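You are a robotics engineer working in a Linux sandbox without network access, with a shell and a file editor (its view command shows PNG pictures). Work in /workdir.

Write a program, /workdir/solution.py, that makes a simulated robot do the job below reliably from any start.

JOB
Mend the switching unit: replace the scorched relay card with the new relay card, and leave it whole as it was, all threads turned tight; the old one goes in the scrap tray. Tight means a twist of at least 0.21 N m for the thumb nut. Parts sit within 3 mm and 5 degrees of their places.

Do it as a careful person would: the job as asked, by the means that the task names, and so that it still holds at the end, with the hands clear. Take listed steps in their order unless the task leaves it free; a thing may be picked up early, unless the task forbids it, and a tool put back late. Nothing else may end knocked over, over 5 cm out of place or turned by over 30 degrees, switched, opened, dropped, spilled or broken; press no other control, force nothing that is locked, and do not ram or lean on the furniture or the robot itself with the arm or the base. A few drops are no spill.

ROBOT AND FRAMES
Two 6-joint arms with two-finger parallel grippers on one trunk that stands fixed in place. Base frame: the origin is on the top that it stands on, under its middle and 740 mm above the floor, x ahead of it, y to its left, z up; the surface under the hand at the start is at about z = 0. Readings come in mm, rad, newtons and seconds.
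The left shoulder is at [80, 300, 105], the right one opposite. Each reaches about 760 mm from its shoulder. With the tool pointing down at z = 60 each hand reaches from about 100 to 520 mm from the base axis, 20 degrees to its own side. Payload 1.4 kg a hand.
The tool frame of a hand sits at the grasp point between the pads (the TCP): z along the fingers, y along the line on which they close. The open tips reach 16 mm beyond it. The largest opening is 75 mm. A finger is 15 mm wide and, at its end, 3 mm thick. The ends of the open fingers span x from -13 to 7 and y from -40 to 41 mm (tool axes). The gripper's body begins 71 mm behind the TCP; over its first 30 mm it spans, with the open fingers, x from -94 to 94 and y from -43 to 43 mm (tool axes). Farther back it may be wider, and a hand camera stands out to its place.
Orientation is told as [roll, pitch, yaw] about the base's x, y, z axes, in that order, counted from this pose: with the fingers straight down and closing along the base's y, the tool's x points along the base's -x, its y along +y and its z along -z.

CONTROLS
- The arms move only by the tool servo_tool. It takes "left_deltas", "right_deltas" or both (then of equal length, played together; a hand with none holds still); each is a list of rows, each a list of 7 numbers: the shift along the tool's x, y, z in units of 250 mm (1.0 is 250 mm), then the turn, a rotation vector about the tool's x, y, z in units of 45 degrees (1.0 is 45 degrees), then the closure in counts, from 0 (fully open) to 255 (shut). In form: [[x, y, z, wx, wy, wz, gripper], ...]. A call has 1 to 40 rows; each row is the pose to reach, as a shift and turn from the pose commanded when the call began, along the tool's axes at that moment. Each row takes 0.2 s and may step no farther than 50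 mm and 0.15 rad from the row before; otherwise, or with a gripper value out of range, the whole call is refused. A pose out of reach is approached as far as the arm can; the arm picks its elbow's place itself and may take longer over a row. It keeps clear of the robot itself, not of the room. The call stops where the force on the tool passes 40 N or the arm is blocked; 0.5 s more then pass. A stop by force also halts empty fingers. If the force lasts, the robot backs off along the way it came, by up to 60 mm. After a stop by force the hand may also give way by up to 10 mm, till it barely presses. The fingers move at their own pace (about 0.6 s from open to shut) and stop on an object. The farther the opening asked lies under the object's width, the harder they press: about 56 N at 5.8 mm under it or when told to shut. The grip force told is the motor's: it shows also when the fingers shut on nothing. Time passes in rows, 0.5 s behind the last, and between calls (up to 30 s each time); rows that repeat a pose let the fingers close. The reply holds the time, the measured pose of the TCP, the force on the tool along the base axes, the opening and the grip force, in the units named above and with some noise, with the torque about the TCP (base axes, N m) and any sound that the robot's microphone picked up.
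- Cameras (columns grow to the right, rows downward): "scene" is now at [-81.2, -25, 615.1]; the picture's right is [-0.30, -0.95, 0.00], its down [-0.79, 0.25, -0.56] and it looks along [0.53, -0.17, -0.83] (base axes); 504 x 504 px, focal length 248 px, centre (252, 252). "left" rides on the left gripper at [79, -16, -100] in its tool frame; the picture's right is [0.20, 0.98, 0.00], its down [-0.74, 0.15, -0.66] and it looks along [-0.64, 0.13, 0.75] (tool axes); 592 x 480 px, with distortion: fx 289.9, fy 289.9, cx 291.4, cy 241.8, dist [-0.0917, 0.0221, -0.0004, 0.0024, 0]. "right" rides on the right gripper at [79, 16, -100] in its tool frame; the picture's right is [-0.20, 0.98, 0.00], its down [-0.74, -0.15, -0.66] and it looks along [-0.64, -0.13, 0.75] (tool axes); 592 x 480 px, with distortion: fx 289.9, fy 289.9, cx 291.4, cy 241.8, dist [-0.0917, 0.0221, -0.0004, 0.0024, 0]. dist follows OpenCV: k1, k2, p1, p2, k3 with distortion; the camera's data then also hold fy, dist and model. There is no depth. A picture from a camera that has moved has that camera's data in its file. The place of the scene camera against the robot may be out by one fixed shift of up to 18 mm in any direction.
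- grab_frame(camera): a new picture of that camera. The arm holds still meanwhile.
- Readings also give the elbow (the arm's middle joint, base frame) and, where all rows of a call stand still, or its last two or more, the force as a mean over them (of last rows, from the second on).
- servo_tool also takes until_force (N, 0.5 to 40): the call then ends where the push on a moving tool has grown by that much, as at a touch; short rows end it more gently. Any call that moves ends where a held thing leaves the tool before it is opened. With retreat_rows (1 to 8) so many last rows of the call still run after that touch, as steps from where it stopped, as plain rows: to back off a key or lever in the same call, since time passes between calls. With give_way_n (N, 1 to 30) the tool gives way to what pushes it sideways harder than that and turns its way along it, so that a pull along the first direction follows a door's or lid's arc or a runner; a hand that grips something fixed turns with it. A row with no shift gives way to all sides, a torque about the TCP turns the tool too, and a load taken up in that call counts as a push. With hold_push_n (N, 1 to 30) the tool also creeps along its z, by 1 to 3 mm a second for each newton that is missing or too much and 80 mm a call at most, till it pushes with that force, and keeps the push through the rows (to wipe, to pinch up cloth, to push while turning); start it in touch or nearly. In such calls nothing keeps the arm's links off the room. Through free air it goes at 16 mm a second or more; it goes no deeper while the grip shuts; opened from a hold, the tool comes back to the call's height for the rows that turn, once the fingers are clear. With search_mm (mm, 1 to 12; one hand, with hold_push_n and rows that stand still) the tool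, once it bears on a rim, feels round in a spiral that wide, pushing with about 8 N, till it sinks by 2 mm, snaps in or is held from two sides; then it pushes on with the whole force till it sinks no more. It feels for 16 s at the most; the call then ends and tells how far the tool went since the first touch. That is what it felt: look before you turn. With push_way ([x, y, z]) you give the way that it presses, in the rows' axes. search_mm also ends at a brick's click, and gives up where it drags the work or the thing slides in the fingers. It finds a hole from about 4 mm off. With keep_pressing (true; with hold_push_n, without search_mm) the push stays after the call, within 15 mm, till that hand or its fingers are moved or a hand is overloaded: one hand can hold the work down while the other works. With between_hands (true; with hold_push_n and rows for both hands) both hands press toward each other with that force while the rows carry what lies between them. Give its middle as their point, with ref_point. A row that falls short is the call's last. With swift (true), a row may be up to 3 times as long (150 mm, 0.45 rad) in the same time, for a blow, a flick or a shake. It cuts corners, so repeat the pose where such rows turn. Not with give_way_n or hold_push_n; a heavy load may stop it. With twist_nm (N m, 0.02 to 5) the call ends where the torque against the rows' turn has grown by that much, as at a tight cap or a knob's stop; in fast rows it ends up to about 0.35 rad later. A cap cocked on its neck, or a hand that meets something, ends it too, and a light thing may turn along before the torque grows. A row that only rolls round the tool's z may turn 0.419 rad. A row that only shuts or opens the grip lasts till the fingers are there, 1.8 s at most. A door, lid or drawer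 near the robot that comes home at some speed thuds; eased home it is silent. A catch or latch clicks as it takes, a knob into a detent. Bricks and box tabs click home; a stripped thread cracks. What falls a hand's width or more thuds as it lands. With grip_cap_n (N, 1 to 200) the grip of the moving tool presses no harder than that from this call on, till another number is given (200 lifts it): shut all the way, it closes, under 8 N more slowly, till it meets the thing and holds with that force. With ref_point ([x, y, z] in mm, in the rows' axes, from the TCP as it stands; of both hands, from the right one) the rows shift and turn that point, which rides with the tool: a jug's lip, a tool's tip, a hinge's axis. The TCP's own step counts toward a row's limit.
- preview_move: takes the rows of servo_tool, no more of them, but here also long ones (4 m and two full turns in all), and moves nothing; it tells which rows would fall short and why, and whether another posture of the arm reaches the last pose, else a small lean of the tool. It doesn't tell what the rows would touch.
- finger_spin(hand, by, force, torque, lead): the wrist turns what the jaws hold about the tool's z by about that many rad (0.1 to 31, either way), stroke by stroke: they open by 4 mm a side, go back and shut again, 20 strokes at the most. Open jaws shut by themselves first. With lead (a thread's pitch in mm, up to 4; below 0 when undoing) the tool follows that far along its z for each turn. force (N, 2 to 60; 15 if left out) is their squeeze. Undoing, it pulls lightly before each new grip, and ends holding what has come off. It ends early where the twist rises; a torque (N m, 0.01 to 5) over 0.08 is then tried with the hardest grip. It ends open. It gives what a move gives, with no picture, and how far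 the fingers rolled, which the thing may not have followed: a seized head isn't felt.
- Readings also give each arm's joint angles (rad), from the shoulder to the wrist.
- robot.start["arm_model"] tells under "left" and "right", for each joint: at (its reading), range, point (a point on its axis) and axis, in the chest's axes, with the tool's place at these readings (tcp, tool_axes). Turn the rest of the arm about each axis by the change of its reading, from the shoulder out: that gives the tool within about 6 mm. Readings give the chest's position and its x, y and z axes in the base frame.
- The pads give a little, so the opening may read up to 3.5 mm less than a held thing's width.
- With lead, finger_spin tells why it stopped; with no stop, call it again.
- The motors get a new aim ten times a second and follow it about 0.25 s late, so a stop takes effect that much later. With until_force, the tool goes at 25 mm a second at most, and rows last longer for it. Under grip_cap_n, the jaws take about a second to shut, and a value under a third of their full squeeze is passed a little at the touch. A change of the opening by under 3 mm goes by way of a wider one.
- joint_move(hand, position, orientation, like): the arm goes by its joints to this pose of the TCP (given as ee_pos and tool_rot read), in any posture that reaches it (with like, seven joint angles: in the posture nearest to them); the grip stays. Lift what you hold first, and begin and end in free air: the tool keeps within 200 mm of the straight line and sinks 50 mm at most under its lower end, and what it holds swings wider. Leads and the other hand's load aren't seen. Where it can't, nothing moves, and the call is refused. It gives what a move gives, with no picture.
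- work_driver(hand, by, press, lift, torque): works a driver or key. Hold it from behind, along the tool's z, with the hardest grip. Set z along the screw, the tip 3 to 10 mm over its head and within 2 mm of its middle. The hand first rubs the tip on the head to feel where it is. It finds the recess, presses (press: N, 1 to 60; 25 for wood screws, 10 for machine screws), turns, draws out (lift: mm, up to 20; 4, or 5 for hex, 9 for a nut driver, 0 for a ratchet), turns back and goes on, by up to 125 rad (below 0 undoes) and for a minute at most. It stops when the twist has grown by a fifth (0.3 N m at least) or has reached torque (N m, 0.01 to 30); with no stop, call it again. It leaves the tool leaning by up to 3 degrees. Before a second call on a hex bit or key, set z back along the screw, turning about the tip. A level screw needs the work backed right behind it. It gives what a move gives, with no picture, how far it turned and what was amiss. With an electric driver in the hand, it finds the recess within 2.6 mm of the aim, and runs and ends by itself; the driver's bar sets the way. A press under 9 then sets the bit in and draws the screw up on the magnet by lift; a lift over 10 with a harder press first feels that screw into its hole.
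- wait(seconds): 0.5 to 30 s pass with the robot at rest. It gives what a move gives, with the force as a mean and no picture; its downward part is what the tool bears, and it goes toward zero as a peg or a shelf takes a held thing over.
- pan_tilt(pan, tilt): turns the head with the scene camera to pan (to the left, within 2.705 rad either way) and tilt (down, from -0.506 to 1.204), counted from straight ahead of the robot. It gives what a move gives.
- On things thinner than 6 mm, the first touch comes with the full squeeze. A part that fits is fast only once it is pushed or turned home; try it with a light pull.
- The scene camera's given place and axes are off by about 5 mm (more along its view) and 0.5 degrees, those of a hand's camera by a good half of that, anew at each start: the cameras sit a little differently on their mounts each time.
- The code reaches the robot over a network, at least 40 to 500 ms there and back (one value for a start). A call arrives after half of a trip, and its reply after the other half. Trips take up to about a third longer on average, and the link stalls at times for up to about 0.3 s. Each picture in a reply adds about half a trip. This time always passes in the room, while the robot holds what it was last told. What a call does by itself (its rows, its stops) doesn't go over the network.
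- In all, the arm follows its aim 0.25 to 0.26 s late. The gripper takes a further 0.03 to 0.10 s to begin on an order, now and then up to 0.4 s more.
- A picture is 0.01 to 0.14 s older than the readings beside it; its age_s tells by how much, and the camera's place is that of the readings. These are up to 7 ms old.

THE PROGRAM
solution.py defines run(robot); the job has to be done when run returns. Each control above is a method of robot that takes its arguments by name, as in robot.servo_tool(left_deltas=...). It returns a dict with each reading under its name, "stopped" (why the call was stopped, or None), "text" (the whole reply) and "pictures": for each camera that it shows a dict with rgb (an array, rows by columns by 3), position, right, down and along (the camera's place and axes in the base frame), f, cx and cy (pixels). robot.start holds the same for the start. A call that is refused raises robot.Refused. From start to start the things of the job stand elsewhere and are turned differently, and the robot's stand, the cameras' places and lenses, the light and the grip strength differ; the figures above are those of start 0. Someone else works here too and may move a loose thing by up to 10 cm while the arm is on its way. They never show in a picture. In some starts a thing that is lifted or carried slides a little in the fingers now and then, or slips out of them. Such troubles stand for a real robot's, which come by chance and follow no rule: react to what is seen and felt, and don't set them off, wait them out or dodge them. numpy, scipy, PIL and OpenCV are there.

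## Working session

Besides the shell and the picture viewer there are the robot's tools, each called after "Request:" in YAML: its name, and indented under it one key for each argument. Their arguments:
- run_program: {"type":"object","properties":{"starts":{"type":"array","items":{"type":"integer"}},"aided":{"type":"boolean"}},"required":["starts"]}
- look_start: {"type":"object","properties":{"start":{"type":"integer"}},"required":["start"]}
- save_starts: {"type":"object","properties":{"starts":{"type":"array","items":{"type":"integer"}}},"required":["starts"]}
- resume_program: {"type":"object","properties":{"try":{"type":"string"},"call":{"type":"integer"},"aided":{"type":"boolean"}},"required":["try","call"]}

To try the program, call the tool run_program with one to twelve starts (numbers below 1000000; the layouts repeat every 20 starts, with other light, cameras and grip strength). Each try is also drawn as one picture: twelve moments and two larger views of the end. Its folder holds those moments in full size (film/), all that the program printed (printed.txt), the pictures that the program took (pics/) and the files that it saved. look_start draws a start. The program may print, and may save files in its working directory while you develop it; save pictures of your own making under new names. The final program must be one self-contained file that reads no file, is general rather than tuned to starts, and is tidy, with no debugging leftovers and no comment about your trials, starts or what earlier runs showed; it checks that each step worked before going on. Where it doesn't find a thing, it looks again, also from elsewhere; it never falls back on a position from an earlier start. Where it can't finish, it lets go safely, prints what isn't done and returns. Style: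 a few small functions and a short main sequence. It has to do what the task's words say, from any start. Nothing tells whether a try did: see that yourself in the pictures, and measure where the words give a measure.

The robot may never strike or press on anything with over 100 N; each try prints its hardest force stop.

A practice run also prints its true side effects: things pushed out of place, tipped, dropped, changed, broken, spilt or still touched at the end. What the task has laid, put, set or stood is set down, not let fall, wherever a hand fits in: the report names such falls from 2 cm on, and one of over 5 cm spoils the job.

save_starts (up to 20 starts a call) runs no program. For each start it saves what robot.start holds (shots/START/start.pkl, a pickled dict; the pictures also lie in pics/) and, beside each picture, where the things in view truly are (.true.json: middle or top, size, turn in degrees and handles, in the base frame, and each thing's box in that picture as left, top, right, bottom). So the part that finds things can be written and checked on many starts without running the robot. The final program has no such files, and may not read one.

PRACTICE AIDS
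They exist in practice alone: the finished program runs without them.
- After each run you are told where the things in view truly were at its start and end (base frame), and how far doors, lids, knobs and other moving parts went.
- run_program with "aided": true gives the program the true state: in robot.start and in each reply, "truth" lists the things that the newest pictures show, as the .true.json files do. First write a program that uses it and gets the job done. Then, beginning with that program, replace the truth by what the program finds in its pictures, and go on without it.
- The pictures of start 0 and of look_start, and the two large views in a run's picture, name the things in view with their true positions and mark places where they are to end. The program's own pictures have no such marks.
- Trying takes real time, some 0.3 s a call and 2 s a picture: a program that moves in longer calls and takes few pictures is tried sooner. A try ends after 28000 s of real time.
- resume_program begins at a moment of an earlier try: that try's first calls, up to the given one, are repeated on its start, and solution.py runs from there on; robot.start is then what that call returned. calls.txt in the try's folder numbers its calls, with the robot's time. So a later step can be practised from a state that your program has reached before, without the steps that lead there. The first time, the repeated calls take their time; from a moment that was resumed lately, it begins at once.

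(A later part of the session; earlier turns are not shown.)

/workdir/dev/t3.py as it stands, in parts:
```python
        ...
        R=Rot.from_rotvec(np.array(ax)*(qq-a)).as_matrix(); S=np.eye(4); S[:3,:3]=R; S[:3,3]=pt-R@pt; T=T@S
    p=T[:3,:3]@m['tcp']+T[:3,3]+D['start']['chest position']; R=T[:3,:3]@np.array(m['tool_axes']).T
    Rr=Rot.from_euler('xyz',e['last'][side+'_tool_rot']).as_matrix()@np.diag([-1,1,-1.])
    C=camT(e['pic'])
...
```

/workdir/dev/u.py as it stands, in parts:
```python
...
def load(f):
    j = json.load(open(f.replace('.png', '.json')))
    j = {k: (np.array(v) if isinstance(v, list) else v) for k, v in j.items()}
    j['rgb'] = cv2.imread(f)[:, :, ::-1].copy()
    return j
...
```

View /workdir/pics/a.png

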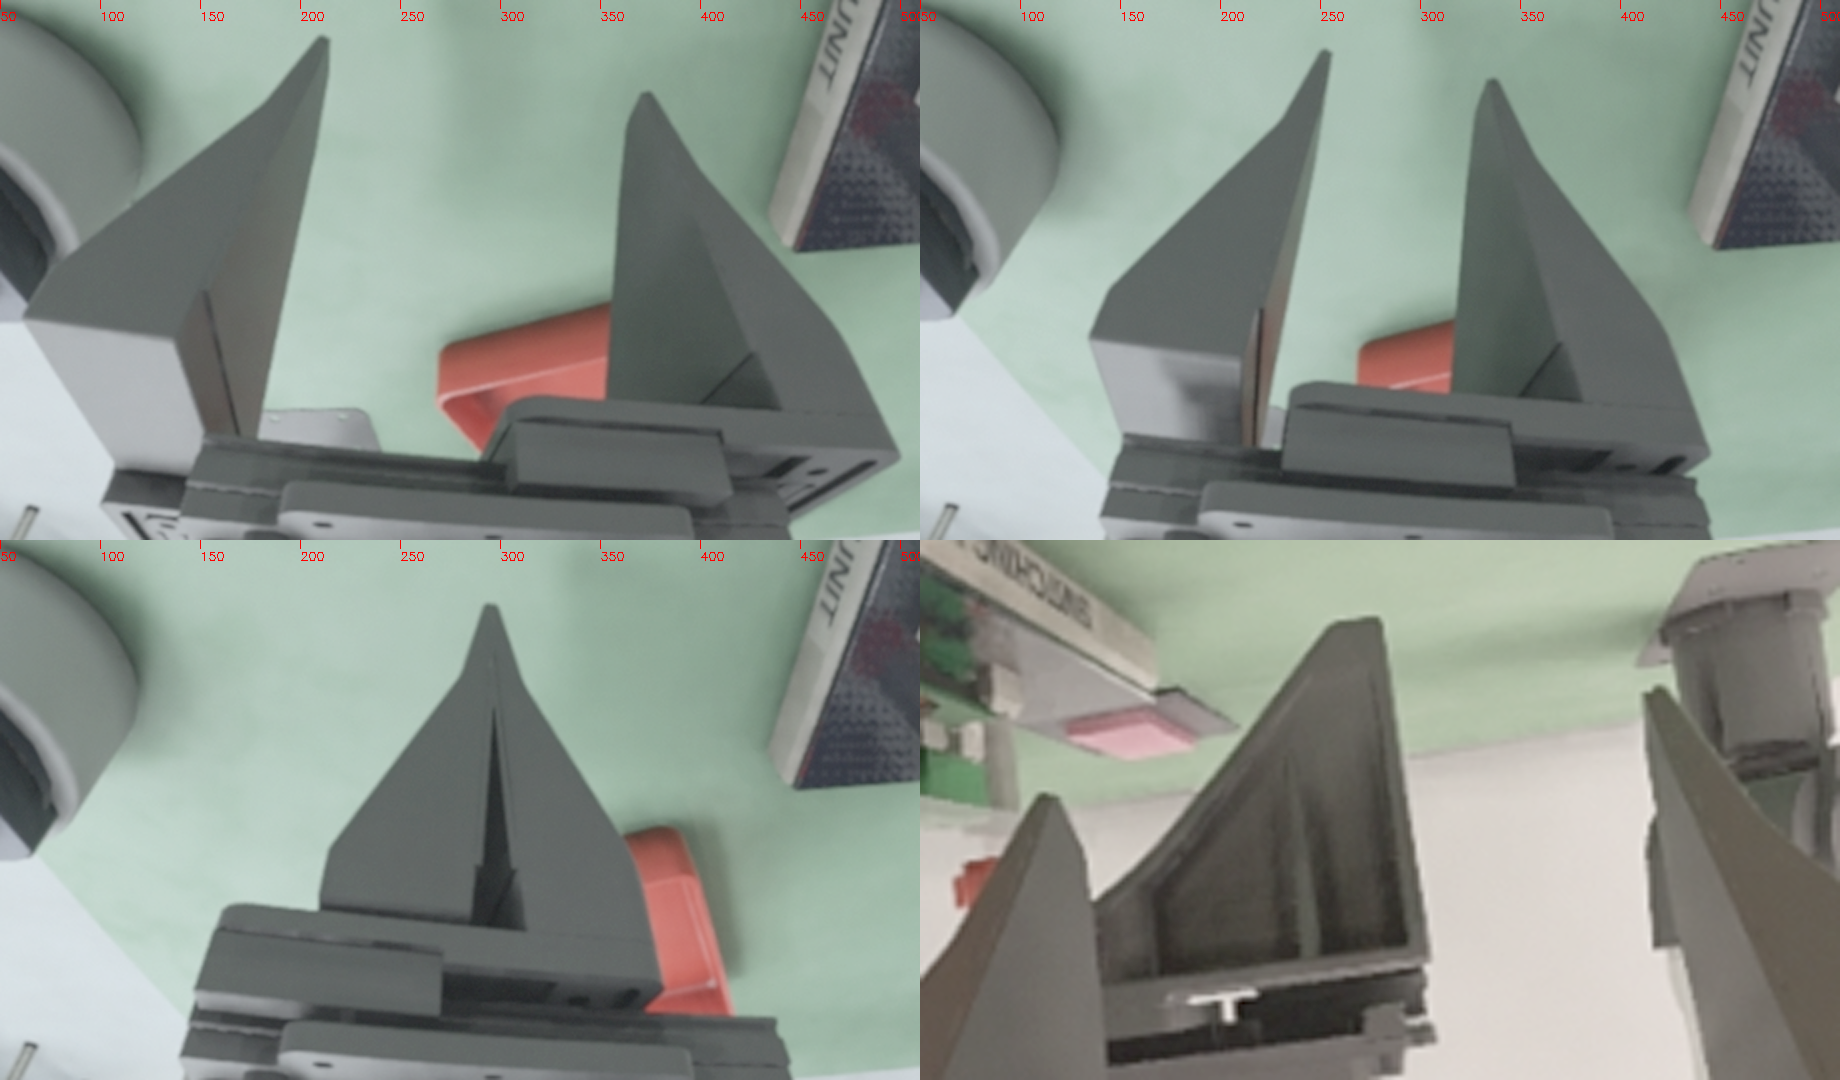

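```bash
cd /workdir/dev; cat > p1_geom.py <<'EOF'
"""Mends the switching unit: opens it, swaps the scorched relay card for the new one and closes it again.

The arms' readings are too coarse for this work, so each hand is guided by its own camera: shape models of
the unit and of its parts are fitted to the edges in the picture. Lengths are in mm, poses are 4 x 4 matrices.
"""
import cv2
import numpy as np
from scipy import ndimage
from scipy.optimize import least_squares
from scipy.spatial import ConvexHull
from scipy.spatial.transform import Rotation


# ---------------------------------------------------------------- poses

def pose(x=0.0, y=0.0, z=0.0, yaw=0.0, pitch=0.0, roll=0.0):
    """Pose from a place and from angles in degrees."""
    T = np.eye(4)
    T[:3, :3] = Rotation.from_euler("xyz", [roll, pitch, yaw], degrees=True).as_matrix()
    T[:3, 3] = x, y, z
    return T


def twist(step):
    """Pose from a shift and a rotation vector in degrees."""
    T = np.eye(4)
    T[:3, :3] = cv2.Rodrigues(np.radians(step[3:6]))[0]
    T[:3, 3] = step[:3]
    return T


def untwist(T):
    return np.r_[T[:3, 3], Rotation.from_matrix(T[:3, :3]).as_rotvec(degrees=True)]


def inv(T):
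    return np.linalg.inv(T)


def carry(T, points):
    return np.asarray(points, float) @ T[:3, :3].T + T[:3, 3]


def gap(A, B):
    """Shift and turn, along the outer axes, that lead from pose A to pose B."""
    return np.r_[B[:3, 3] - A[:3, 3], untwist(B @ inv(A))[3:]]


def moved(T, step):
    """The pose shifted and turned about its own origin, along the outer axes."""
    out = twist(np.r_[step, np.zeros(6 - len(step))])
    out[:3, :3] = out[:3, :3] @ T[:3, :3]
    out[:3, 3] += T[:3, 3]
    return out


def raised(T, height):
    return moved(T, [0, 0, height])


def yaw_of(T):
    return np.degrees(np.arctan2(-T[0, 1], T[1, 1]))


def tilt_of(T):
    return np.degrees(np.arccos(np.clip(T[2, 2], -1, 1)))


def wrapped(angle, period=360):
    return (angle + period / 2) % period - period / 2


def norm(vector):
    return np.linalg.norm(vector, axis=-1)


# ---------------------------------------------------------------- shapes

def box(xs, ys, zs):
    return np.array([(x, y, z) for x in xs for y in ys for z in zs], float)


def disc(x, y, radius, zs, sides=24):
    angles = np.arange(sides) * 2 * np.pi / sides
    return np.array([(x + radius * np.cos(a), y + radius * np.sin(a), z) for a in angles for z in zs])


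class Shape:
    """Convex pieces, each given as (corners, colour, weight of its outline), with points along their edges."""

    def __init__(self, pieces, spacing=2.0, clear=False):
        self.clear = clear
        self.colours = np.array([colour for _, colour, _ in pieces], float)
        self.corners = np.vstack([corners for corners, _, _ in pieces])
        planes, marks = [], []
        for index, (corners, _, weight) in enumerate(pieces):
            hull = ConvexHull(corners)
            planes.append(np.unique(hull.equations.round(6), axis=0))
            for i, j in [(i, j) for i, near in enumerate(hull.neighbors) for j in near if i < j and weight]:
                first, second = hull.equations[[i, j], :3]
                if first @ second < 0.9999:
                    a, b = corners[np.intersect1d(hull.simplices[i], hull.simplices[j])]
                    count = max(1, round(norm(b - a) / spacing))
                    marks += [np.r_[a + (b - a) * (k + 0.5) / count, (b - a) / norm(b - a), first, second, index, weight]
                              for k in range(count)]
        self.planes = np.vstack(planes).astype(np.float32)
        self.starts = np.cumsum([0] + [len(p) for p in planes[:-1]])
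        self.marks = np.array(marks).reshape(-1, 14)

    def outline(self, eye):
        """Points, directions, piece numbers and weights along the pieces' outlines as seen from eye."""
        m = self.marks
        sight = m[:, :3] - eye
        m = m[(np.sum(sight * m[:, 6:9], 1) < 0) != (np.sum(sight * m[:, 9:12], 1) < 0)]
        return m[:, :3], m[:, 3:6], m[:, 12].astype(int), m[:, 13]

    def cast(self, eye, rays):
        """Depth and number of the first piece that each ray meets."""
        slope = rays.astype(np.float32) @ self.planes[:, :3].T + np.float32(1e-9)
        depth = -(self.planes[:, :3] @ eye + self.planes[:, 3]).astype(np.float32) / slope
        enter = np.maximum.reduceat(np.where(slope < 0, depth, 0), self.starts, axis=1)
        leave = np.minimum.reduceat(np.where(slope > 0, depth, np.inf), self.starts, axis=1)
        enter[enter >= leave] = np.inf
        return enter.min(1), enter.argmin(1)


EOF
cat > p3_vision.py <<'EOF'
# ---------------------------------------------------------------- fitting shapes to pictures

OPPONENT = np.array([[0.25, 0.25, 0.25], [1, -1, 0], [0.4, 0.4, -0.8]], np.float32).T


class View:
    """One picture with its lens. Poses here are in the camera's frame."""

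    def __init__(self, picture):
        self.rgb = np.asarray(picture["rgb"])
        self.tones = cv2.GaussianBlur(self.rgb.astype(np.float32), (0, 0), 0.6) @ OPPONENT
        self.K = np.array([[picture["f"], 0, picture["cx"]], [0, picture.get("fy", picture["f"]), picture["cy"]], [0, 0, 1]])
        self.dist = np.array(picture.get("dist", np.zeros(5)), float)
        self.told = pose(*picture["position"])
        self.told[:3, :3] = Rotation.from_matrix(np.c_[picture["right"], picture["down"], picture["along"]]).as_matrix()
        self.place = self.told

    def pixels(self, points):
        k1, k2, p1, p2, k3 = self.dist
        x, y = np.clip(points[:, :2] / np.maximum(points[:, 2:], 1e-3), -9, 9).T
        r2 = x * x + y * y
        radial = 1 + r2 * (k1 + r2 * (k2 + r2 * k3))
        bent = np.c_[x * radial + 2 * p1 * x * y + p2 * (r2 + 2 * x * x), y * radial + p1 * (r2 + 2 * y * y) + 2 * p2 * x * y]
        return bent * np.diag(self.K)[:2] + self.K[:2, 2]

    def rays(self, pixels):
        flat = cv2.undistortPoints(np.array(pixels, float).reshape(-1, 1, 2), self.K, self.dist)[:, 0]
        return np.c_[flat, np.ones(len(flat))]

    def shows(self, pixels, margin=3):
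        return np.all((pixels > margin) & (pixels < np.array(self.rgb.shape[1::-1]) - 1 - margin), axis=-1)

    def sample(self, pixels):
        pixels = pixels.astype(np.float32)
        return cv2.remap(self.tones, pixels[..., 0], pixels[..., 1], cv2.INTER_CUBIC, borderMode=cv2.BORDER_REPLICATE)

    def on_level(self, pixels, height):
        """Where the pixels' rays meet a level plane, in the base frame."""
        rays = self.rays(pixels) @ self.place[:3, :3].T
        return self.place[:3, 3] + rays * (height - self.place[2, 3]) / np.minimum(rays[:, 2:], -1e-3)


def render(scene, rays):
    """Colour, shape number and piece number seen along each ray; scene lists (shape, pose)."""
    depth, colour = np.full(len(rays), 1e9), np.tile(np.array(BENCH, float), (len(rays), 1))
    owner, piece = np.full(len(rays), -1), np.full(len(rays), -1)
    for number, (shape, T) in sorted(enumerate(scene), key=lambda entry: entry[1][0].clear):
        reach, which = shape.cast(inv(T)[:3, 3], rays @ T[:3, :3])
        near = reach < depth
        colour[near] += (shape.colours[which[near]] - colour[near]) * (0.55 if shape.clear else 1)
        if number == 0 or not shape.clear:
            depth[near], owner[near], piece[near] = reach[near], number, which[near]
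    return colour, owner, piece


def expected_edges(view, shape, T, others):
    """The outline points that should show as edges: points, pixels, normals, steps in tone and weights."""
    points, along, piece, weight = shape.outline(inv(T)[:3, 3])
    pixels = view.pixels(carry(T, points))
    normal = (view.pixels(carry(T, points + 0.2 * along)) - pixels)[:, ::-1] * [1, -1]
    weight = weight * np.clip(norm(normal) / 0.3, 0, 1)
    normal /= norm(normal)[:, None] + 1e-9
    keep = np.flatnonzero(view.shows(pixels) & (weight > 0.02))
    step = np.zeros((len(points), 3))
    if len(keep):
        sides = [render([(shape, T)] + others, view.rays(pixels[keep] + way * normal[keep])) for way in (-1.5, 1.5)]
        own = [(owner == 0) & (which == piece[keep]) for _, owner, which in sides]
        step[keep] = (sides[1][0] - sides[0][0]) @ OPPONENT
        cover = np.min([s.cast(inv(P)[:3, 3], view.rays(pixels[keep]) @ P[:3, :3])[0]
                        for s, P in [(shape, T)] + others if s is shape or not s.clear], axis=0)
        keep = keep[(own[0] != own[1]) & (norm(step[keep]) > 15) & (cover > carry(T, points[keep])[:, 2] - 2)]
    return points[keep], pixels[keep], normal[keep], step[keep], weight[keep]


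def edge_strength(view, pixels, normal, step, span):
    """For each point, how well the picture shows its step in tone at each whole pixel along its normal."""
    line = pixels[:, None] + np.arange(-span - 1, span + 2)[:, None] * normal[:, None]
    tones = np.mean([view.sample(line + k * (normal[:, ::-1] * [1, -1])[:, None]) for k in (-1, 0, 1)], axis=0)
    change = tones[:, 2:] - tones[:, :-2]
    strength = np.maximum(np.sum(change * (step / norm(step)[:, None])[:, None], 2), 0)
    return strength * (strength / (norm(change) + 1e-3)) / (0.4 * norm(step)[:, None] + 8)


def best_guess(strength, slopes, weight, offset):
    """The change of pose, in units of its spread, that lays most of the points on edges."""
    random, span = np.random.default_rng(0), strength.shape[1] // 2
    rows = random.permutation(len(weight))[:250]
    strength, slopes, weight = np.minimum(strength[rows], 0.6), slopes[rows], weight[rows] / weight[rows].sum()
    best = np.zeros((1, slopes.shape[1]))
    for scatter in (1.0, 0.45, 0.25, 0.12, 0.06):
        blur = max(0.7, scatter * span / 10)
        table = ndimage.gaussian_filter1d(ndimage.maximum_filter1d(strength, 1 + 2 * int(blur), axis=1), blur, axis=1)
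        tries = np.vstack([best, best[np.arange(1500) % len(best)] + scatter * random.normal(size=(1500, best.shape[1]))])
        columns = np.clip(np.rint(tries @ slopes.T).astype(int) + span, 0, 2 * span)
        score = table[np.arange(len(rows)), columns] @ weight - 0.003 * np.sum((tries + offset) ** 2, 1)
        best = tries[np.argsort(-score)[:25]]
    return best[0]


def nearest_edges(strength):
    """For each point the offset of the edge that lies nearest, and whether there is one."""
    span = strength.shape[1] // 2
    left, middle, right = strength[:, :-2], strength[:, 1:-1], strength[:, 2:]
    offsets = np.arange(1 - span, span) + 0.5 * (right - left) / np.maximum(2 * middle - left - right, 1e-6)
    merit = np.where((middle >= left) & (middle > right) & (middle > 0.15), middle / (1 + (offsets / 2.5) ** 2), 0)
    column = merit.argmax(1)
    found = merit.max(1) > 0
    return np.where(found, offsets[np.arange(len(column)), column], span), found


class Fit:
    """A shape's pose in a view. spread tells how far the guess may be off, along and about the shape's own axes."""

    def __init__(self, view, shape, guess, spread, others=(), searches=2):
        spread = np.diag(np.array(spread, float)) if np.ndim(spread) == 1 else spread
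        self.pose, self.quality, self.count, self.information = guess, 0.0, 0, np.zeros((6, 6))
        state = np.zeros(6)
        for turn in range(searches + 3):
            points, pixels, normal, step, weight = expected_edges(view, shape, self.pose, list(others))
            if len(points) < 10:
                self.quality = 0.0
                return
            slopes = np.array([np.sum((view.pixels(carry(self.pose @ twist(d), points)) - pixels) * normal, 1)
                               for d in 0.01 * np.eye(6)]).T / 0.01
            if turn < searches:
                narrow = 0.4 ** turn
                span = int(np.clip(2.5 * narrow * np.median(norm(slopes @ spread)), 5, 60))
                strength = edge_strength(view, pixels, normal, step, span)
                state += narrow * best_guess(strength, narrow * slopes @ spread, weight, 0 * state)
            else:
                offsets, found = nearest_edges(edge_strength(view, pixels, normal, step, 5))
                state = self.settle(state, slopes, spread, offsets, weight, found)
                self.debug = points, pixels, normal, offsets, found, weight
            self.pose = guess @ twist(spread @ state)

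    def settle(self, state, slopes, spread, offsets, weight, found):
        """Robust least squares on the edges' offsets."""
        change, J = np.zeros(6), slopes @ spread
        for scale in (2.0, 1.2, 0.8, 0.6, 0.6):
            trust = weight * found / (1 + ((offsets - J @ change) / scale) ** 2)
            change = np.linalg.solve(J.T * trust @ J + np.eye(6), J.T * trust @ offsets - state)
        good = found & (np.abs(offsets - J @ change) < 1.0)
        self.quality, self.count = weight[good].sum() / weight.sum(), int(good.sum())
        self.information = slopes.T * trust @ slopes
        return state + change


EOF
cat > models.py <<'EOF'
BENCH, BLACK, WHITE, STEEL = (120, 155, 120), (42, 42, 50), (210, 205, 200), (150, 148, 140)
RED, BRASS, GREEN, ORANGE, YELLOW, FINGER = (200, 55, 45), (200, 170, 80), (45, 125, 70), (220, 150, 55), (190, 165, 40), (62, 62, 60)
GLASS, SOOT = (190, 188, 188), (45, 35, 30)
PAR = dict(bx=53, by=124, bz=21, bt=1, sx=53, sy=124, pr=10, nr=14.6, nh=9, cr=10, br=5.6, hr=3.8, sr=3, sz=85,
  px=12, py=19, ph=14, dx=6, dy=12, dr=2, gx=28, gy=116,
  kx=32, ky=55, kz=37, kl=36, kw=4, kq=16, ox=12, oy0=56, oy1=72, oz=46, ow=2.5,
  cx=27, cy=50, ct=6, rx=14, ry=7.5, rp=18, rz=23, rxo=0, tx=12, ty0=32, ty1=48, tz=16, tw=2.5, n0=-30, n1=-20, nd=20,
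  ex=-21, ew=2, ey=1, el=2.5, ez=1.5, lx=-21, ly=-4.5,
  f0=5.5, f1=-7, ft=1.7, fz=16, mz=-6, mx=6, mt=5, mi=0.3, wz=-48, wx=7, wt=19, wi=1.6, sl=0.75, vz=-58, vt=20)
def unit_pieces(P):
    g = type('P', (), P)
    out = [(box((-g.sx, g.sx), (-g.sy, g.sy), (0, g.bz - g.bt)), STEEL, 0), (box((-g.bx, g.bx), (-g.by, g.by), (g.bz - g.bt, g.bz)), BLACK, 1)]
    for s in (-1, 1):
        out += [(disc(0, 98 * s, g.pr, (g.bz, 64)), STEEL, .3), (disc(0, 98 * s, g.sr, (64, g.sz), 12), STEEL, 0)]
        for t in (-1, 1):
            out += [(box((t * g.kx, t * (g.kx - g.kw)), (s * g.kl, s * g.ky), (g.bz, g.kz)), WHITE, 1), (box((t * g.kx, t * g.kq), (s * (g.ky - g.kw), s * g.ky), (g.bz, g.kz)), WHITE, 1)]
        out += socket(g.ox, s * g.oy0, s * g.oy1, g.ow, g.bz, g.oz)
    return out
def socket(x, y0, y1, w, z0, z1):
    y0, y1 = sorted((y0, y1))
    return [(box(xs, ys, (z0, z1)), WHITE, 1) for xs, ys in (((-x, x), (y0, y0 + w)), ((-x, x), (y1 - w, y1)), ((-x, w - x), (y0, y1)), ((x - w, x), (y0, y1)))]
def nut_pieces(P):
    g = type('P', (), P)
    return [(disc(0, 0, g.nr, (14 - g.nh, 14), 36), RED, 1), (disc(0, 0, g.cr, (0, 14 - g.nh)), RED, .3), (disc(0, 0, g.br, (14, 14.1)), BRASS, 1), (disc(0, 0, g.hr, (14.1, 14.2)), SOOT, .5)]
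def plug_pieces(P):
    g = type('P', (), P)
    return [(box((-g.px, g.px), (-g.py, g.py), (26 - g.ph, 26)), GREEN, 1)] + [(disc(x * g.dx, y * g.dy, g.dr, (26, 26.1), 10), WHITE, 1) for x in (-1, 0, 1) for y in (-1, 1)]
def guard_pieces(P):
    g = type('P', (), P)
    return [(box((-g.gx, g.gx), (-g.gy, g.gy), (0, 8)), GLASS, 1)]
def card_pieces(P, burnt=False):
    g = type('P', (), P)
    out = [(box((-g.cx, g.nd), (-g.cy, g.cy), (0, g.ct)), GREEN, 1), (box((g.nd, g.cx), (-g.cy, g.n0), (0, g.ct)), GREEN, 1), (box((g.nd, g.cx), (g.n1, g.cy), (0, g.ct)), GREEN, 1)]
    for k in (-1, 0, 1):
        out += [(box((g.rxo - g.rx, g.rxo + g.rx), (k * g.rp - g.ry, k * g.rp + g.ry), (g.ct, g.rz)), SOOT if burnt and k >= 0 else ORANGE, 1),
                (box((g.ex - g.ew, g.ex + g.ew), (k * g.rp + g.ey - g.el, k * g.rp + g.ey + g.el), (g.ct, g.ct + g.ez)), BLACK, 0 if burnt else 1)]
    if burnt: out.append((disc(0, 8, 24, (g.ct, g.ct + .1)), SOOT, 0))
    for s in (-1, 1): out += socket(g.tx, s * g.ty0, s * g.ty1, g.tw, g.ct, g.tz)
    return out
def finger_pieces(P, opening):
    g = type('P', (), P)
    levels = [(g.fz, g.f0, 0, g.ft), (g.mz, g.mx, g.mi, g.mt), (g.wz, g.wx, g.wi, g.wt), (g.vz, g.wx, g.wi + .3, g.vt), (-72, g.wx, g.wi + .3, g.vt)]
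    out = []
    for s in (-1, 1):
        rings = [box((x, g.f1 - g.sl * (g.fz - z)), (s * (opening / 2 + i), s * (opening / 2 + o)), (z,)) for z, x, i, o in levels]
        out += [(np.vstack(rings[k:k + 2]), FINGER, w) for k, w in enumerate((1, 1, 1, 0))]
    return out + [(box((-90, 10), (-62, 62), (-110, -64)), FINGER, 0)]
EOF
cat > lib.py <<'EOF'
import os, pickle, glob, json, sys, time
_d = os.path.dirname(os.path.abspath(__file__))
for _f in ('p1_geom.py', 'models.py', 'p3_vision.py'):
    exec(compile(open(f'{_d}/{_f}').read(), _f, 'exec'))
np.set_printoptions(precision=2, suppress=True, linewidth=200)
if os.path.exists(_d + '/par.json'): PAR.update(json.load(open(_d + '/par.json')))
DOWN = pose(pitch=180)
def readpose(l, side): 
    r = np.degrees(l[side + '_tool_rot']); return pose(*l[side + '_ee_pos'], r[2], r[1], r[0]) @ DOWN
def placed(pieces, T): return [(carry(T, c), k, w) for c, k, w in pieces]
def draw(view, fits, scale=2, crop=None):
    im = cv2.resize(view.rgb, None, fx=scale, fy=scale, interpolation=cv2.INTER_CUBIC)
    for f in fits:
        if not hasattr(f, 'debug'): continue
        _, pix, nrm, off, found, w = f.debug
        for p, o, ok in zip(pix, off, found):
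            c = (0, 255, 255) if ok and abs(o) < 1 else (255, 0, 255)
            cv2.circle(im, tuple(np.rint(((p + .5) * scale - .5) * 16).astype(int)), 16, c, -1, cv2.LINE_AA, 4)
    if crop: im = im[int(crop[1]*scale):int(crop[3]*scale), int(crop[0]*scale):int(crop[2]*scale)]
    return np.ascontiguousarray(im)
def sheet(ims, cols, f='a'):
    h = max(i.shape[0] for i in ims); w = max(i.shape[1] for i in ims)
    out = np.zeros((h * ((len(ims) + cols - 1) // cols), w * cols, 3), np.uint8)
    for k, i in enumerate(ims): out[k // cols * h:k // cols * h + i.shape[0], k % cols * w:k % cols * w + i.shape[1]] = i
    cv2.imwrite(f'/workdir/pics/{f}.png', out[:, :, ::-1])

def bundle(items, build, names, P, prior_sd=2.0):
    """items: dicts(view, T, others, arg, guess, spread). One Gauss-Newton step on the shape parameters."""
    H = np.eye(len(names)) / prior_sd ** 2; b = np.zeros(len(names)); allr = []
    cache = {}
    for it in items:
        key = repr(it.get('arg'))
        if key not in cache:
            pcs = build(P, it.get('arg')); sh = Shape(pcs, clear=it.get('clear', False))
            # marks as combinations of corners
            W = []
            offs = np.cumsum([0] + [len(c) for c, _, _ in pcs])
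            for m in sh.marks:
                c = pcs[int(m[12])][0]; d = c - m[:3]; t = d @ m[3:6]; on = norm(d - t[:, None] * m[3:6]) < 1e-4
                i = np.where(on, t, 1e9).argmin(); j = np.where(on, t, -1e9).argmax()
                W.append((offs[int(m[12])] + i, offs[int(m[12])] + j, -t[i] / (t[j] - t[i])))
            W = np.array(W); i, j, a = W[:, 0].astype(int), W[:, 1].astype(int), W[:, 2:3]
            dM = []
            for n in names:
                dc = (np.vstack([c for c, _, _ in build({**P, n: P[n] + .01}, it.get('arg'))]) - sh.corners) / .01
                dM.append(dc[i] * (1 - a) + dc[j] * a)
            from scipy.spatial import cKDTree
            cache[key] = sh, np.array(dM), cKDTree(sh.marks[:, :3])
        sh, dM, tree = cache[key]
        v = it['view']
        f = Fit(v, sh, it['T'], it['spread'], it['others'], searches=it.pop('searches', 0)); it['fit'] = f
        if f.quality < it.get('minq', .3): continue
        T = f.pose
        pts, pix, nrm, step, w = expected_edges(v, sh, T, it['others'])
        off, found = nearest_edges(edge_strength(v, pix, nrm, step, 5))
        idx = tree.query(pts)[1]
        Jp = np.array([np.sum((v.pixels(carry(T, pts + .01 * d[idx])) - pix) * nrm, 1) for d in dM]).T / .01
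        Jc = np.array([np.sum((v.pixels(carry(T @ twist(d), pts)) - pix) * nrm, 1) for d in .01 * np.eye(6)]).T / .01
        t = w * found / (1 + (off / it.get('scale', 1.0)) ** 2)
        S = np.diag(1 / np.array(it['spread'], float) ** 2)
        e = untwist(inv(T) @ it['guess']) if 'guess' in it else np.zeros(6)
        A = Jc.T * t @ Jc + S; B = Jc.T * t @ Jp; g = Jc.T * t @ off + S @ e
        H += Jp.T * t @ Jp - B.T @ np.linalg.solve(A, B); b += Jp.T * t @ off - B.T @ np.linalg.solve(A, g)
        it['T'] = T; it['_'] = A, B, g; allr.append(f.quality)
    d = np.linalg.solve(H, b)
    for it in items:
        if '_' in it:
            A, B, g = it.pop('_'); it['T'] = it['T'] @ twist(np.linalg.solve(A, g - B @ d))
    for n, x in zip(names, d): P[n] = float(P[n] + x)
    return np.mean(allr), len(allr), np.sqrt(np.diag(np.linalg.inv(H)))
def savepar(names):
    f = _d + '/par.json'; j = json.load(open(f)) if os.path.exists(f) else {}
    j.update({n: round(PAR[n], 3) for n in names}); json.dump(j, open(f, 'w'))
EOF
cat > t4.py <<'EOF'
from lib import *
items=[]
for s in range(20):
    st=pickle.load(open(f'/workdir/shots/{s}/start.pkl','rb'))
    for k in ('left','right'):
        v=View(st['pictures'][k]); T=inv(v.told)@readpose(st,k)
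        items.append(dict(view=v,T=T,guess=T,others=[],arg=75,spread=[2,2,2,.4,.4,.4],searches=2,minq=.1,side=k))
D=pickle.load(open('/workdir/runs/003_start2/log.pkl','rb'))
for e in D['log']:
    if e['tag'][0]=='g':
        v=View(e['pic']); T=inv(v.told)@readpose(e['last'],e['side'])
        items.append(dict(view=v,T=T,guess=T,others=[],arg=e['last'][e['side']+'_opening'],spread=[5,5,5,.4,.4,.4],searches=2,minq=.1,side=e['side']))
names='f0 f1 ft fz mz mx mt mi wz wx wt wi sl vt'.split()
for it in range(8):
    t=time.time(); r=bundle(items,finger_pieces,names,PAR); print(r[:2],{n:round(PAR[n],2) for n in names},time.time()-t)
print(r[2])
for it in items: print(it['side'],it['arg'],round(it['fit'].quality,2),inv(it['T'])[:3,3],gap(inv(it['guess']),inv(it['T'])))
sheet([draw(it['view'],[it['fit']],2,(40,170,540,420)) for it in (items[0],items[3],items[42],items[44])],2)
savepar(names)
EOF
python3 t4.py
```

```text
(np.float64(0.6678398248127957), 50) {'f0': 6.68, 'f1': -5.18, 'ft': 2.23, 'fz': 14.63, 'mz': -5.51, 'mx': 5.62, 'mt': 6.28, 'mi': 0.24, 'wz': -49.08, 'wx': 6.73, 'wt': 21.57, 'wi': 2.94, 'sl': 0.87, 'vt': 22.54} 2.0239715576171875
(np.float64(0.8444880238129402), 50) {'f0': 6.25, 'f1': -5.24, 'ft': 2.78, 'fz': 14.5, 'mz': -5.18, 'mx': 4.66, 'mt': 6.95, 'mi': 0.42, 'wz': -49.34, 'wx': 5.41, 'wt': 23.56, 'wi': 3.72, 'sl': 0.92, 'vt': 23.8} 0.8146677017211914
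(np.float64(0.8757297701488659), 50) {'f0': 6.14, 'f1': -5.27, 'ft': 2.95, 'fz': 14.51, 'mz': -5.23, 'mx': 4.29, 'mt': 7.13, 'mi': 0.51, 'wz': -48.91, 'wx': 4.45, 'wt': 24.51, 'wi': 3.99, 'sl': 0.94, 'vt': 24.49} 0.8264873027801514
(np.float64(0.8924221338451815), 50) {'f0': 6.12, 'f1': -5.29, 'ft': 2.99, 'fz': 14.5, 'mz': -5.43, 'mx': 4.2, 'mt': 7.2, 'mi': 0.56, 'wz': -48.76, 'wx': 3.92, 'wt': 25.06, 'wi': 4.13, 'sl': 0.95, 'vt': 24.92} 0.85384202003479
(np.float64(0.9042297626608149), 50) {'f0': 6.11, 'f1': -5.32, 'ft': 2.99, 'fz': 14.51, 'mz': -5.68, 'mx': 4.22, 'mt': 7.24, 'mi': 0.59, 'wz': -48.8, 'wx': 3.75, 'wt': 25.26, 'wi': 4.17, 'sl': 0.96, 'vt': 25.05} 0.8614685535430908
(np.float64(0.9108802653082704), 50) {'f0': 6.11, 'f1': -5.35, 'ft': 2.98, 'fz': 14.51, 'mz': -5.94, 'mx': 4.26, 'mt': 7.27, 'mi': 0.61, 'wz': -48.87, 'wx': 3.67, 'wt': 25.38, 'wi': 4.18, 'sl': 0.96, 'vt': 25.11} 0.8642244338989258
(np.float64(0.9145735778406096), 50) {'f0': 6.1, 'f1': -5.38, 'ft': 2.98, 'fz': 14.51, 'mz': -6.19, 'mx': 4.31, 'mt': 7.3, 'mi': 0.63, 'wz': -48.92, 'wx': 3.62, 'wt': 25.44, 'wi': 4.18, 'sl': 0.95, 'vt': 25.14} 0.846564769744873
(np.float64(0.917255903950697), 50) {'f0': 6.1, 'f1': -5.39, 'ft': 2.96, 'fz': 14.51, 'mz': -6.47, 'mx': 4.35, 'mt': 7.36, 'mi': 0.64, 'wz': -48.95, 'wx': 3.6, 'wt': 25.49, 'wi': 4.17, 'sl': 0.95, 'vt': 25.16} 0.8698327541351318
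[0.3  0.32 0.05 0.31 0.33 0.32 0.1  0.04 0.35 0.37 0.19 0.11 0.01 0.2 ]
left 75 0.91 [  80.23  -18.02 -100.53] [ 1.54 -0.75  0.64 -0.63 -0.11  0.04]
right 75 0.89 [ 74.3   16.87 -97.21] [-4.75  0.36  3.05  0.12 -0.03 -0.13]
left 75 0.96 [  79.08  -17.86 -101.57] [ 1.02 -1.2  -0.82 -0.51 -0.04  0.13]
right 75 0.87 [ 79.65  16.94 -98.87] [ 0.51  0.84  1.24  0.21 -0.28 -0.16]
left 75 0.9 [ 78.98 -17.86 -99.79] [ 0.64 -0.43  0.89 -0.45  0.02  0.03]
right 75 0.96 [  86.14   20.74 -103.83] [ 7.78  4.57 -4.61  0.15 -0.06  0.  ]
left 75 0.96 [ 73.34 -16.5  -93.75] [-5.   -0.74  7.14 -0.51 -0.09  0.29]
right 75 0.94 [  77.56   16.4  -101.99] [-1.15  0.35 -1.65  0.09 -0.16 -0.03]
left 75 0.94 [  79.81  -18.78 -101.01] [ 0.28 -1.87 -0.14 -0.41 -0.05 -0.05]
right 75 0.81 [  78.77   19.17 -101.16] [-0.06  2.66 -0.63  0.09 -0.13  0.04]
left 75 0.94 [ 77.6  -17.33 -97.48] [-0.36 -0.66  3.51 -0.37 -0.08 -0.06]
right 75 0.95 [  79.43   16.79 -102.63] [ 0.33  0.43 -2.25 -0.03  0.05  0.07]
left 75 0.96 [  81.1   -19.62 -101.74] [ 1.67 -3.12 -1.1  -0.52  0.03 -0.04]
right 75 0.95 [  83.72   16.74 -103.21] [ 5.22  0.07 -2.86  0.56 -0.34  0.03]
left 75 0.95 [  77.5   -13.86 -102.23] [-1.54  3.44 -1.16 -0.71  0.03  0.05]
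right 75 0.96 [  79.6    18.41 -101.46] [ 0.45  1.61 -1.18  0.14  0.1  -0.06]
left 75 0.96 [  79.01  -19.66 -100.52] [-0.02 -2.45  0.16 -0.48  0.15  0.07]
right 75 0.96 [  80.09   19.16 -102.89] [ 1.04  2.85 -2.5   0.34 -0.07 -0.25]
left 75 0.96 [  79.2   -20.58 -100.17] [ 1.05 -3.27  0.74 -0.61 -0.23  0.04]
right 75 0.95 [  83.13   15.29 -100.26] [ 4.11 -0.87  0.6   0.42 -0.29 -0.09]
left 75 0.94 [ 75.99 -18.29 -98.32] [-3.55 -2.88  2.47 -0.56 -0.01  0.08]
right 75 0.96 [ 74.83  17.53 -97.89] [-3.73  0.93  2.31  0.3   0.13 -0.  ]
left 75 0.94 [  76.59  -16.19 -102.31] [-1.64 -0.79 -1.53 -0.29 -0.09  0.09]
right 75 0.84 [ 73.23  14.68 -97.31] [-5.02 -1.32  3.08  0.28  0.15 -0.1 ]
left 75 0.96 [  77.58  -14.04 -101.27] [-1.38  1.11 -0.35 -0.17 -0.08 -0.24]
right 75 0.82 [ 81.36  17.88 -99.5 ] [ 2.68  1.92  1.02  0.11 -0.43 -0.05]
left 75 0.95 [ 80.12 -16.55 -99.9 ] [ 0.66 -0.19  1.2  -0.78 -0.09 -0.15]
right 75 0.8 [ 79.07  17.66 -99.67] [-0.    0.91  0.51  0.33 -0.07  0.07]
left 75 0.92 [  81.98  -15.54 -104.09] [ 3.86  0.67 -3.31 -0.56  0.18  0.09]
right 75 0.95 [  77.63   16.67 -102.47] [-1.23  0.77 -2.39  0.39  0.01 -0.2 ]
left 75 0.94 [  81.88  -18.82 -102.68] [ 2.24 -1.77 -1.46 -0.15  0.04 -0.1 ]
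right 75 0.95 [ 73.79  15.39 -95.91] [-5.19 -1.46  4.69  0.05 -0.13  0.13]
left 75 0.95 [  76.1   -17.03 -101.36] [-1.86 -1.28 -0.7  -0.17 -0.01 -0.15]
right 75 0.85 [  81.83   17.07 -103.08] [ 3.38  1.12 -2.62  0.07 -0.31 -0.04]
left 75 0.96 [ 80.35 -19.08 -99.42] [ 0.52 -3.37  1.64 -0.58 -0.19 -0.1 ]
right 75 0.92 [ 79.16  16.41 -95.58] [ 1.05 -0.14  4.85  0.27 -0.2  -0.01]
left 75 0.96 [  80.38  -16.95 -101.2 ] [ 0.85 -0.72 -0.43 -0.47 -0.11  0.01]
right 75 0.77 [ 73.43  13.24 -96.39] [-4.93 -3.86  3.94  0.17  0.23 -0.16]
left 75 0.94 [  75.7   -18.03 -100.51] [-3.56 -2.03 -0.1  -0.69 -0.31  0.33]
right 75 0.91 [  78.66   16.92 -101.53] [ 0.05  0.47 -1.16  0.29  0.09 -0.09]
left 75.2 0.89 [ 79.18 -17.7  -99.95] [ 1.09 -1.63  1.04 -0.37  0.03  0.13]
left 55.9 0.88 [ 79.38 -17.61 -99.07] [ 1.22 -1.51  1.47 -0.4  -0.18  0.07]
left 36.9 0.9 [ 79.97 -18.29 -98.96] [ 1.91 -2.21  1.67 -0.54 -0.47 -0.16]
left 18.8 0.86 [ 81.01 -18.07 -98.75] [ 2.97 -2.06  1.88 -0.55 -0.78  0.03]
left 0.2 0.85 [ 80.52 -17.87 -97.38] [ 2.84 -2.13  3.14 -0.24  0.44  0.15]
right 74.9 0.92 [  86.12   20.58 -103.78] [ 8.74  3.84 -4.27  0.12 -0.18  0.01]
right 55.8 0.91 [  86.59   20.58 -103.25] [ 9.19  3.98 -3.9   0.19 -0.35 -0.02]
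right 37.2 0.95 [  87.89   21.57 -104.12] [10.39  4.95 -4.77  0.39 -0.54  0.2 ]
right 18.8 0.94 [  87.32   21.82 -102.39] [ 9.92  5.22 -3.03  0.44 -0.68  0.42]
right 0.0 0.9 [  92.05   22.03 -106.48] [14.66  5.37 -7.13  0.06 -0.03 -0.07]
```

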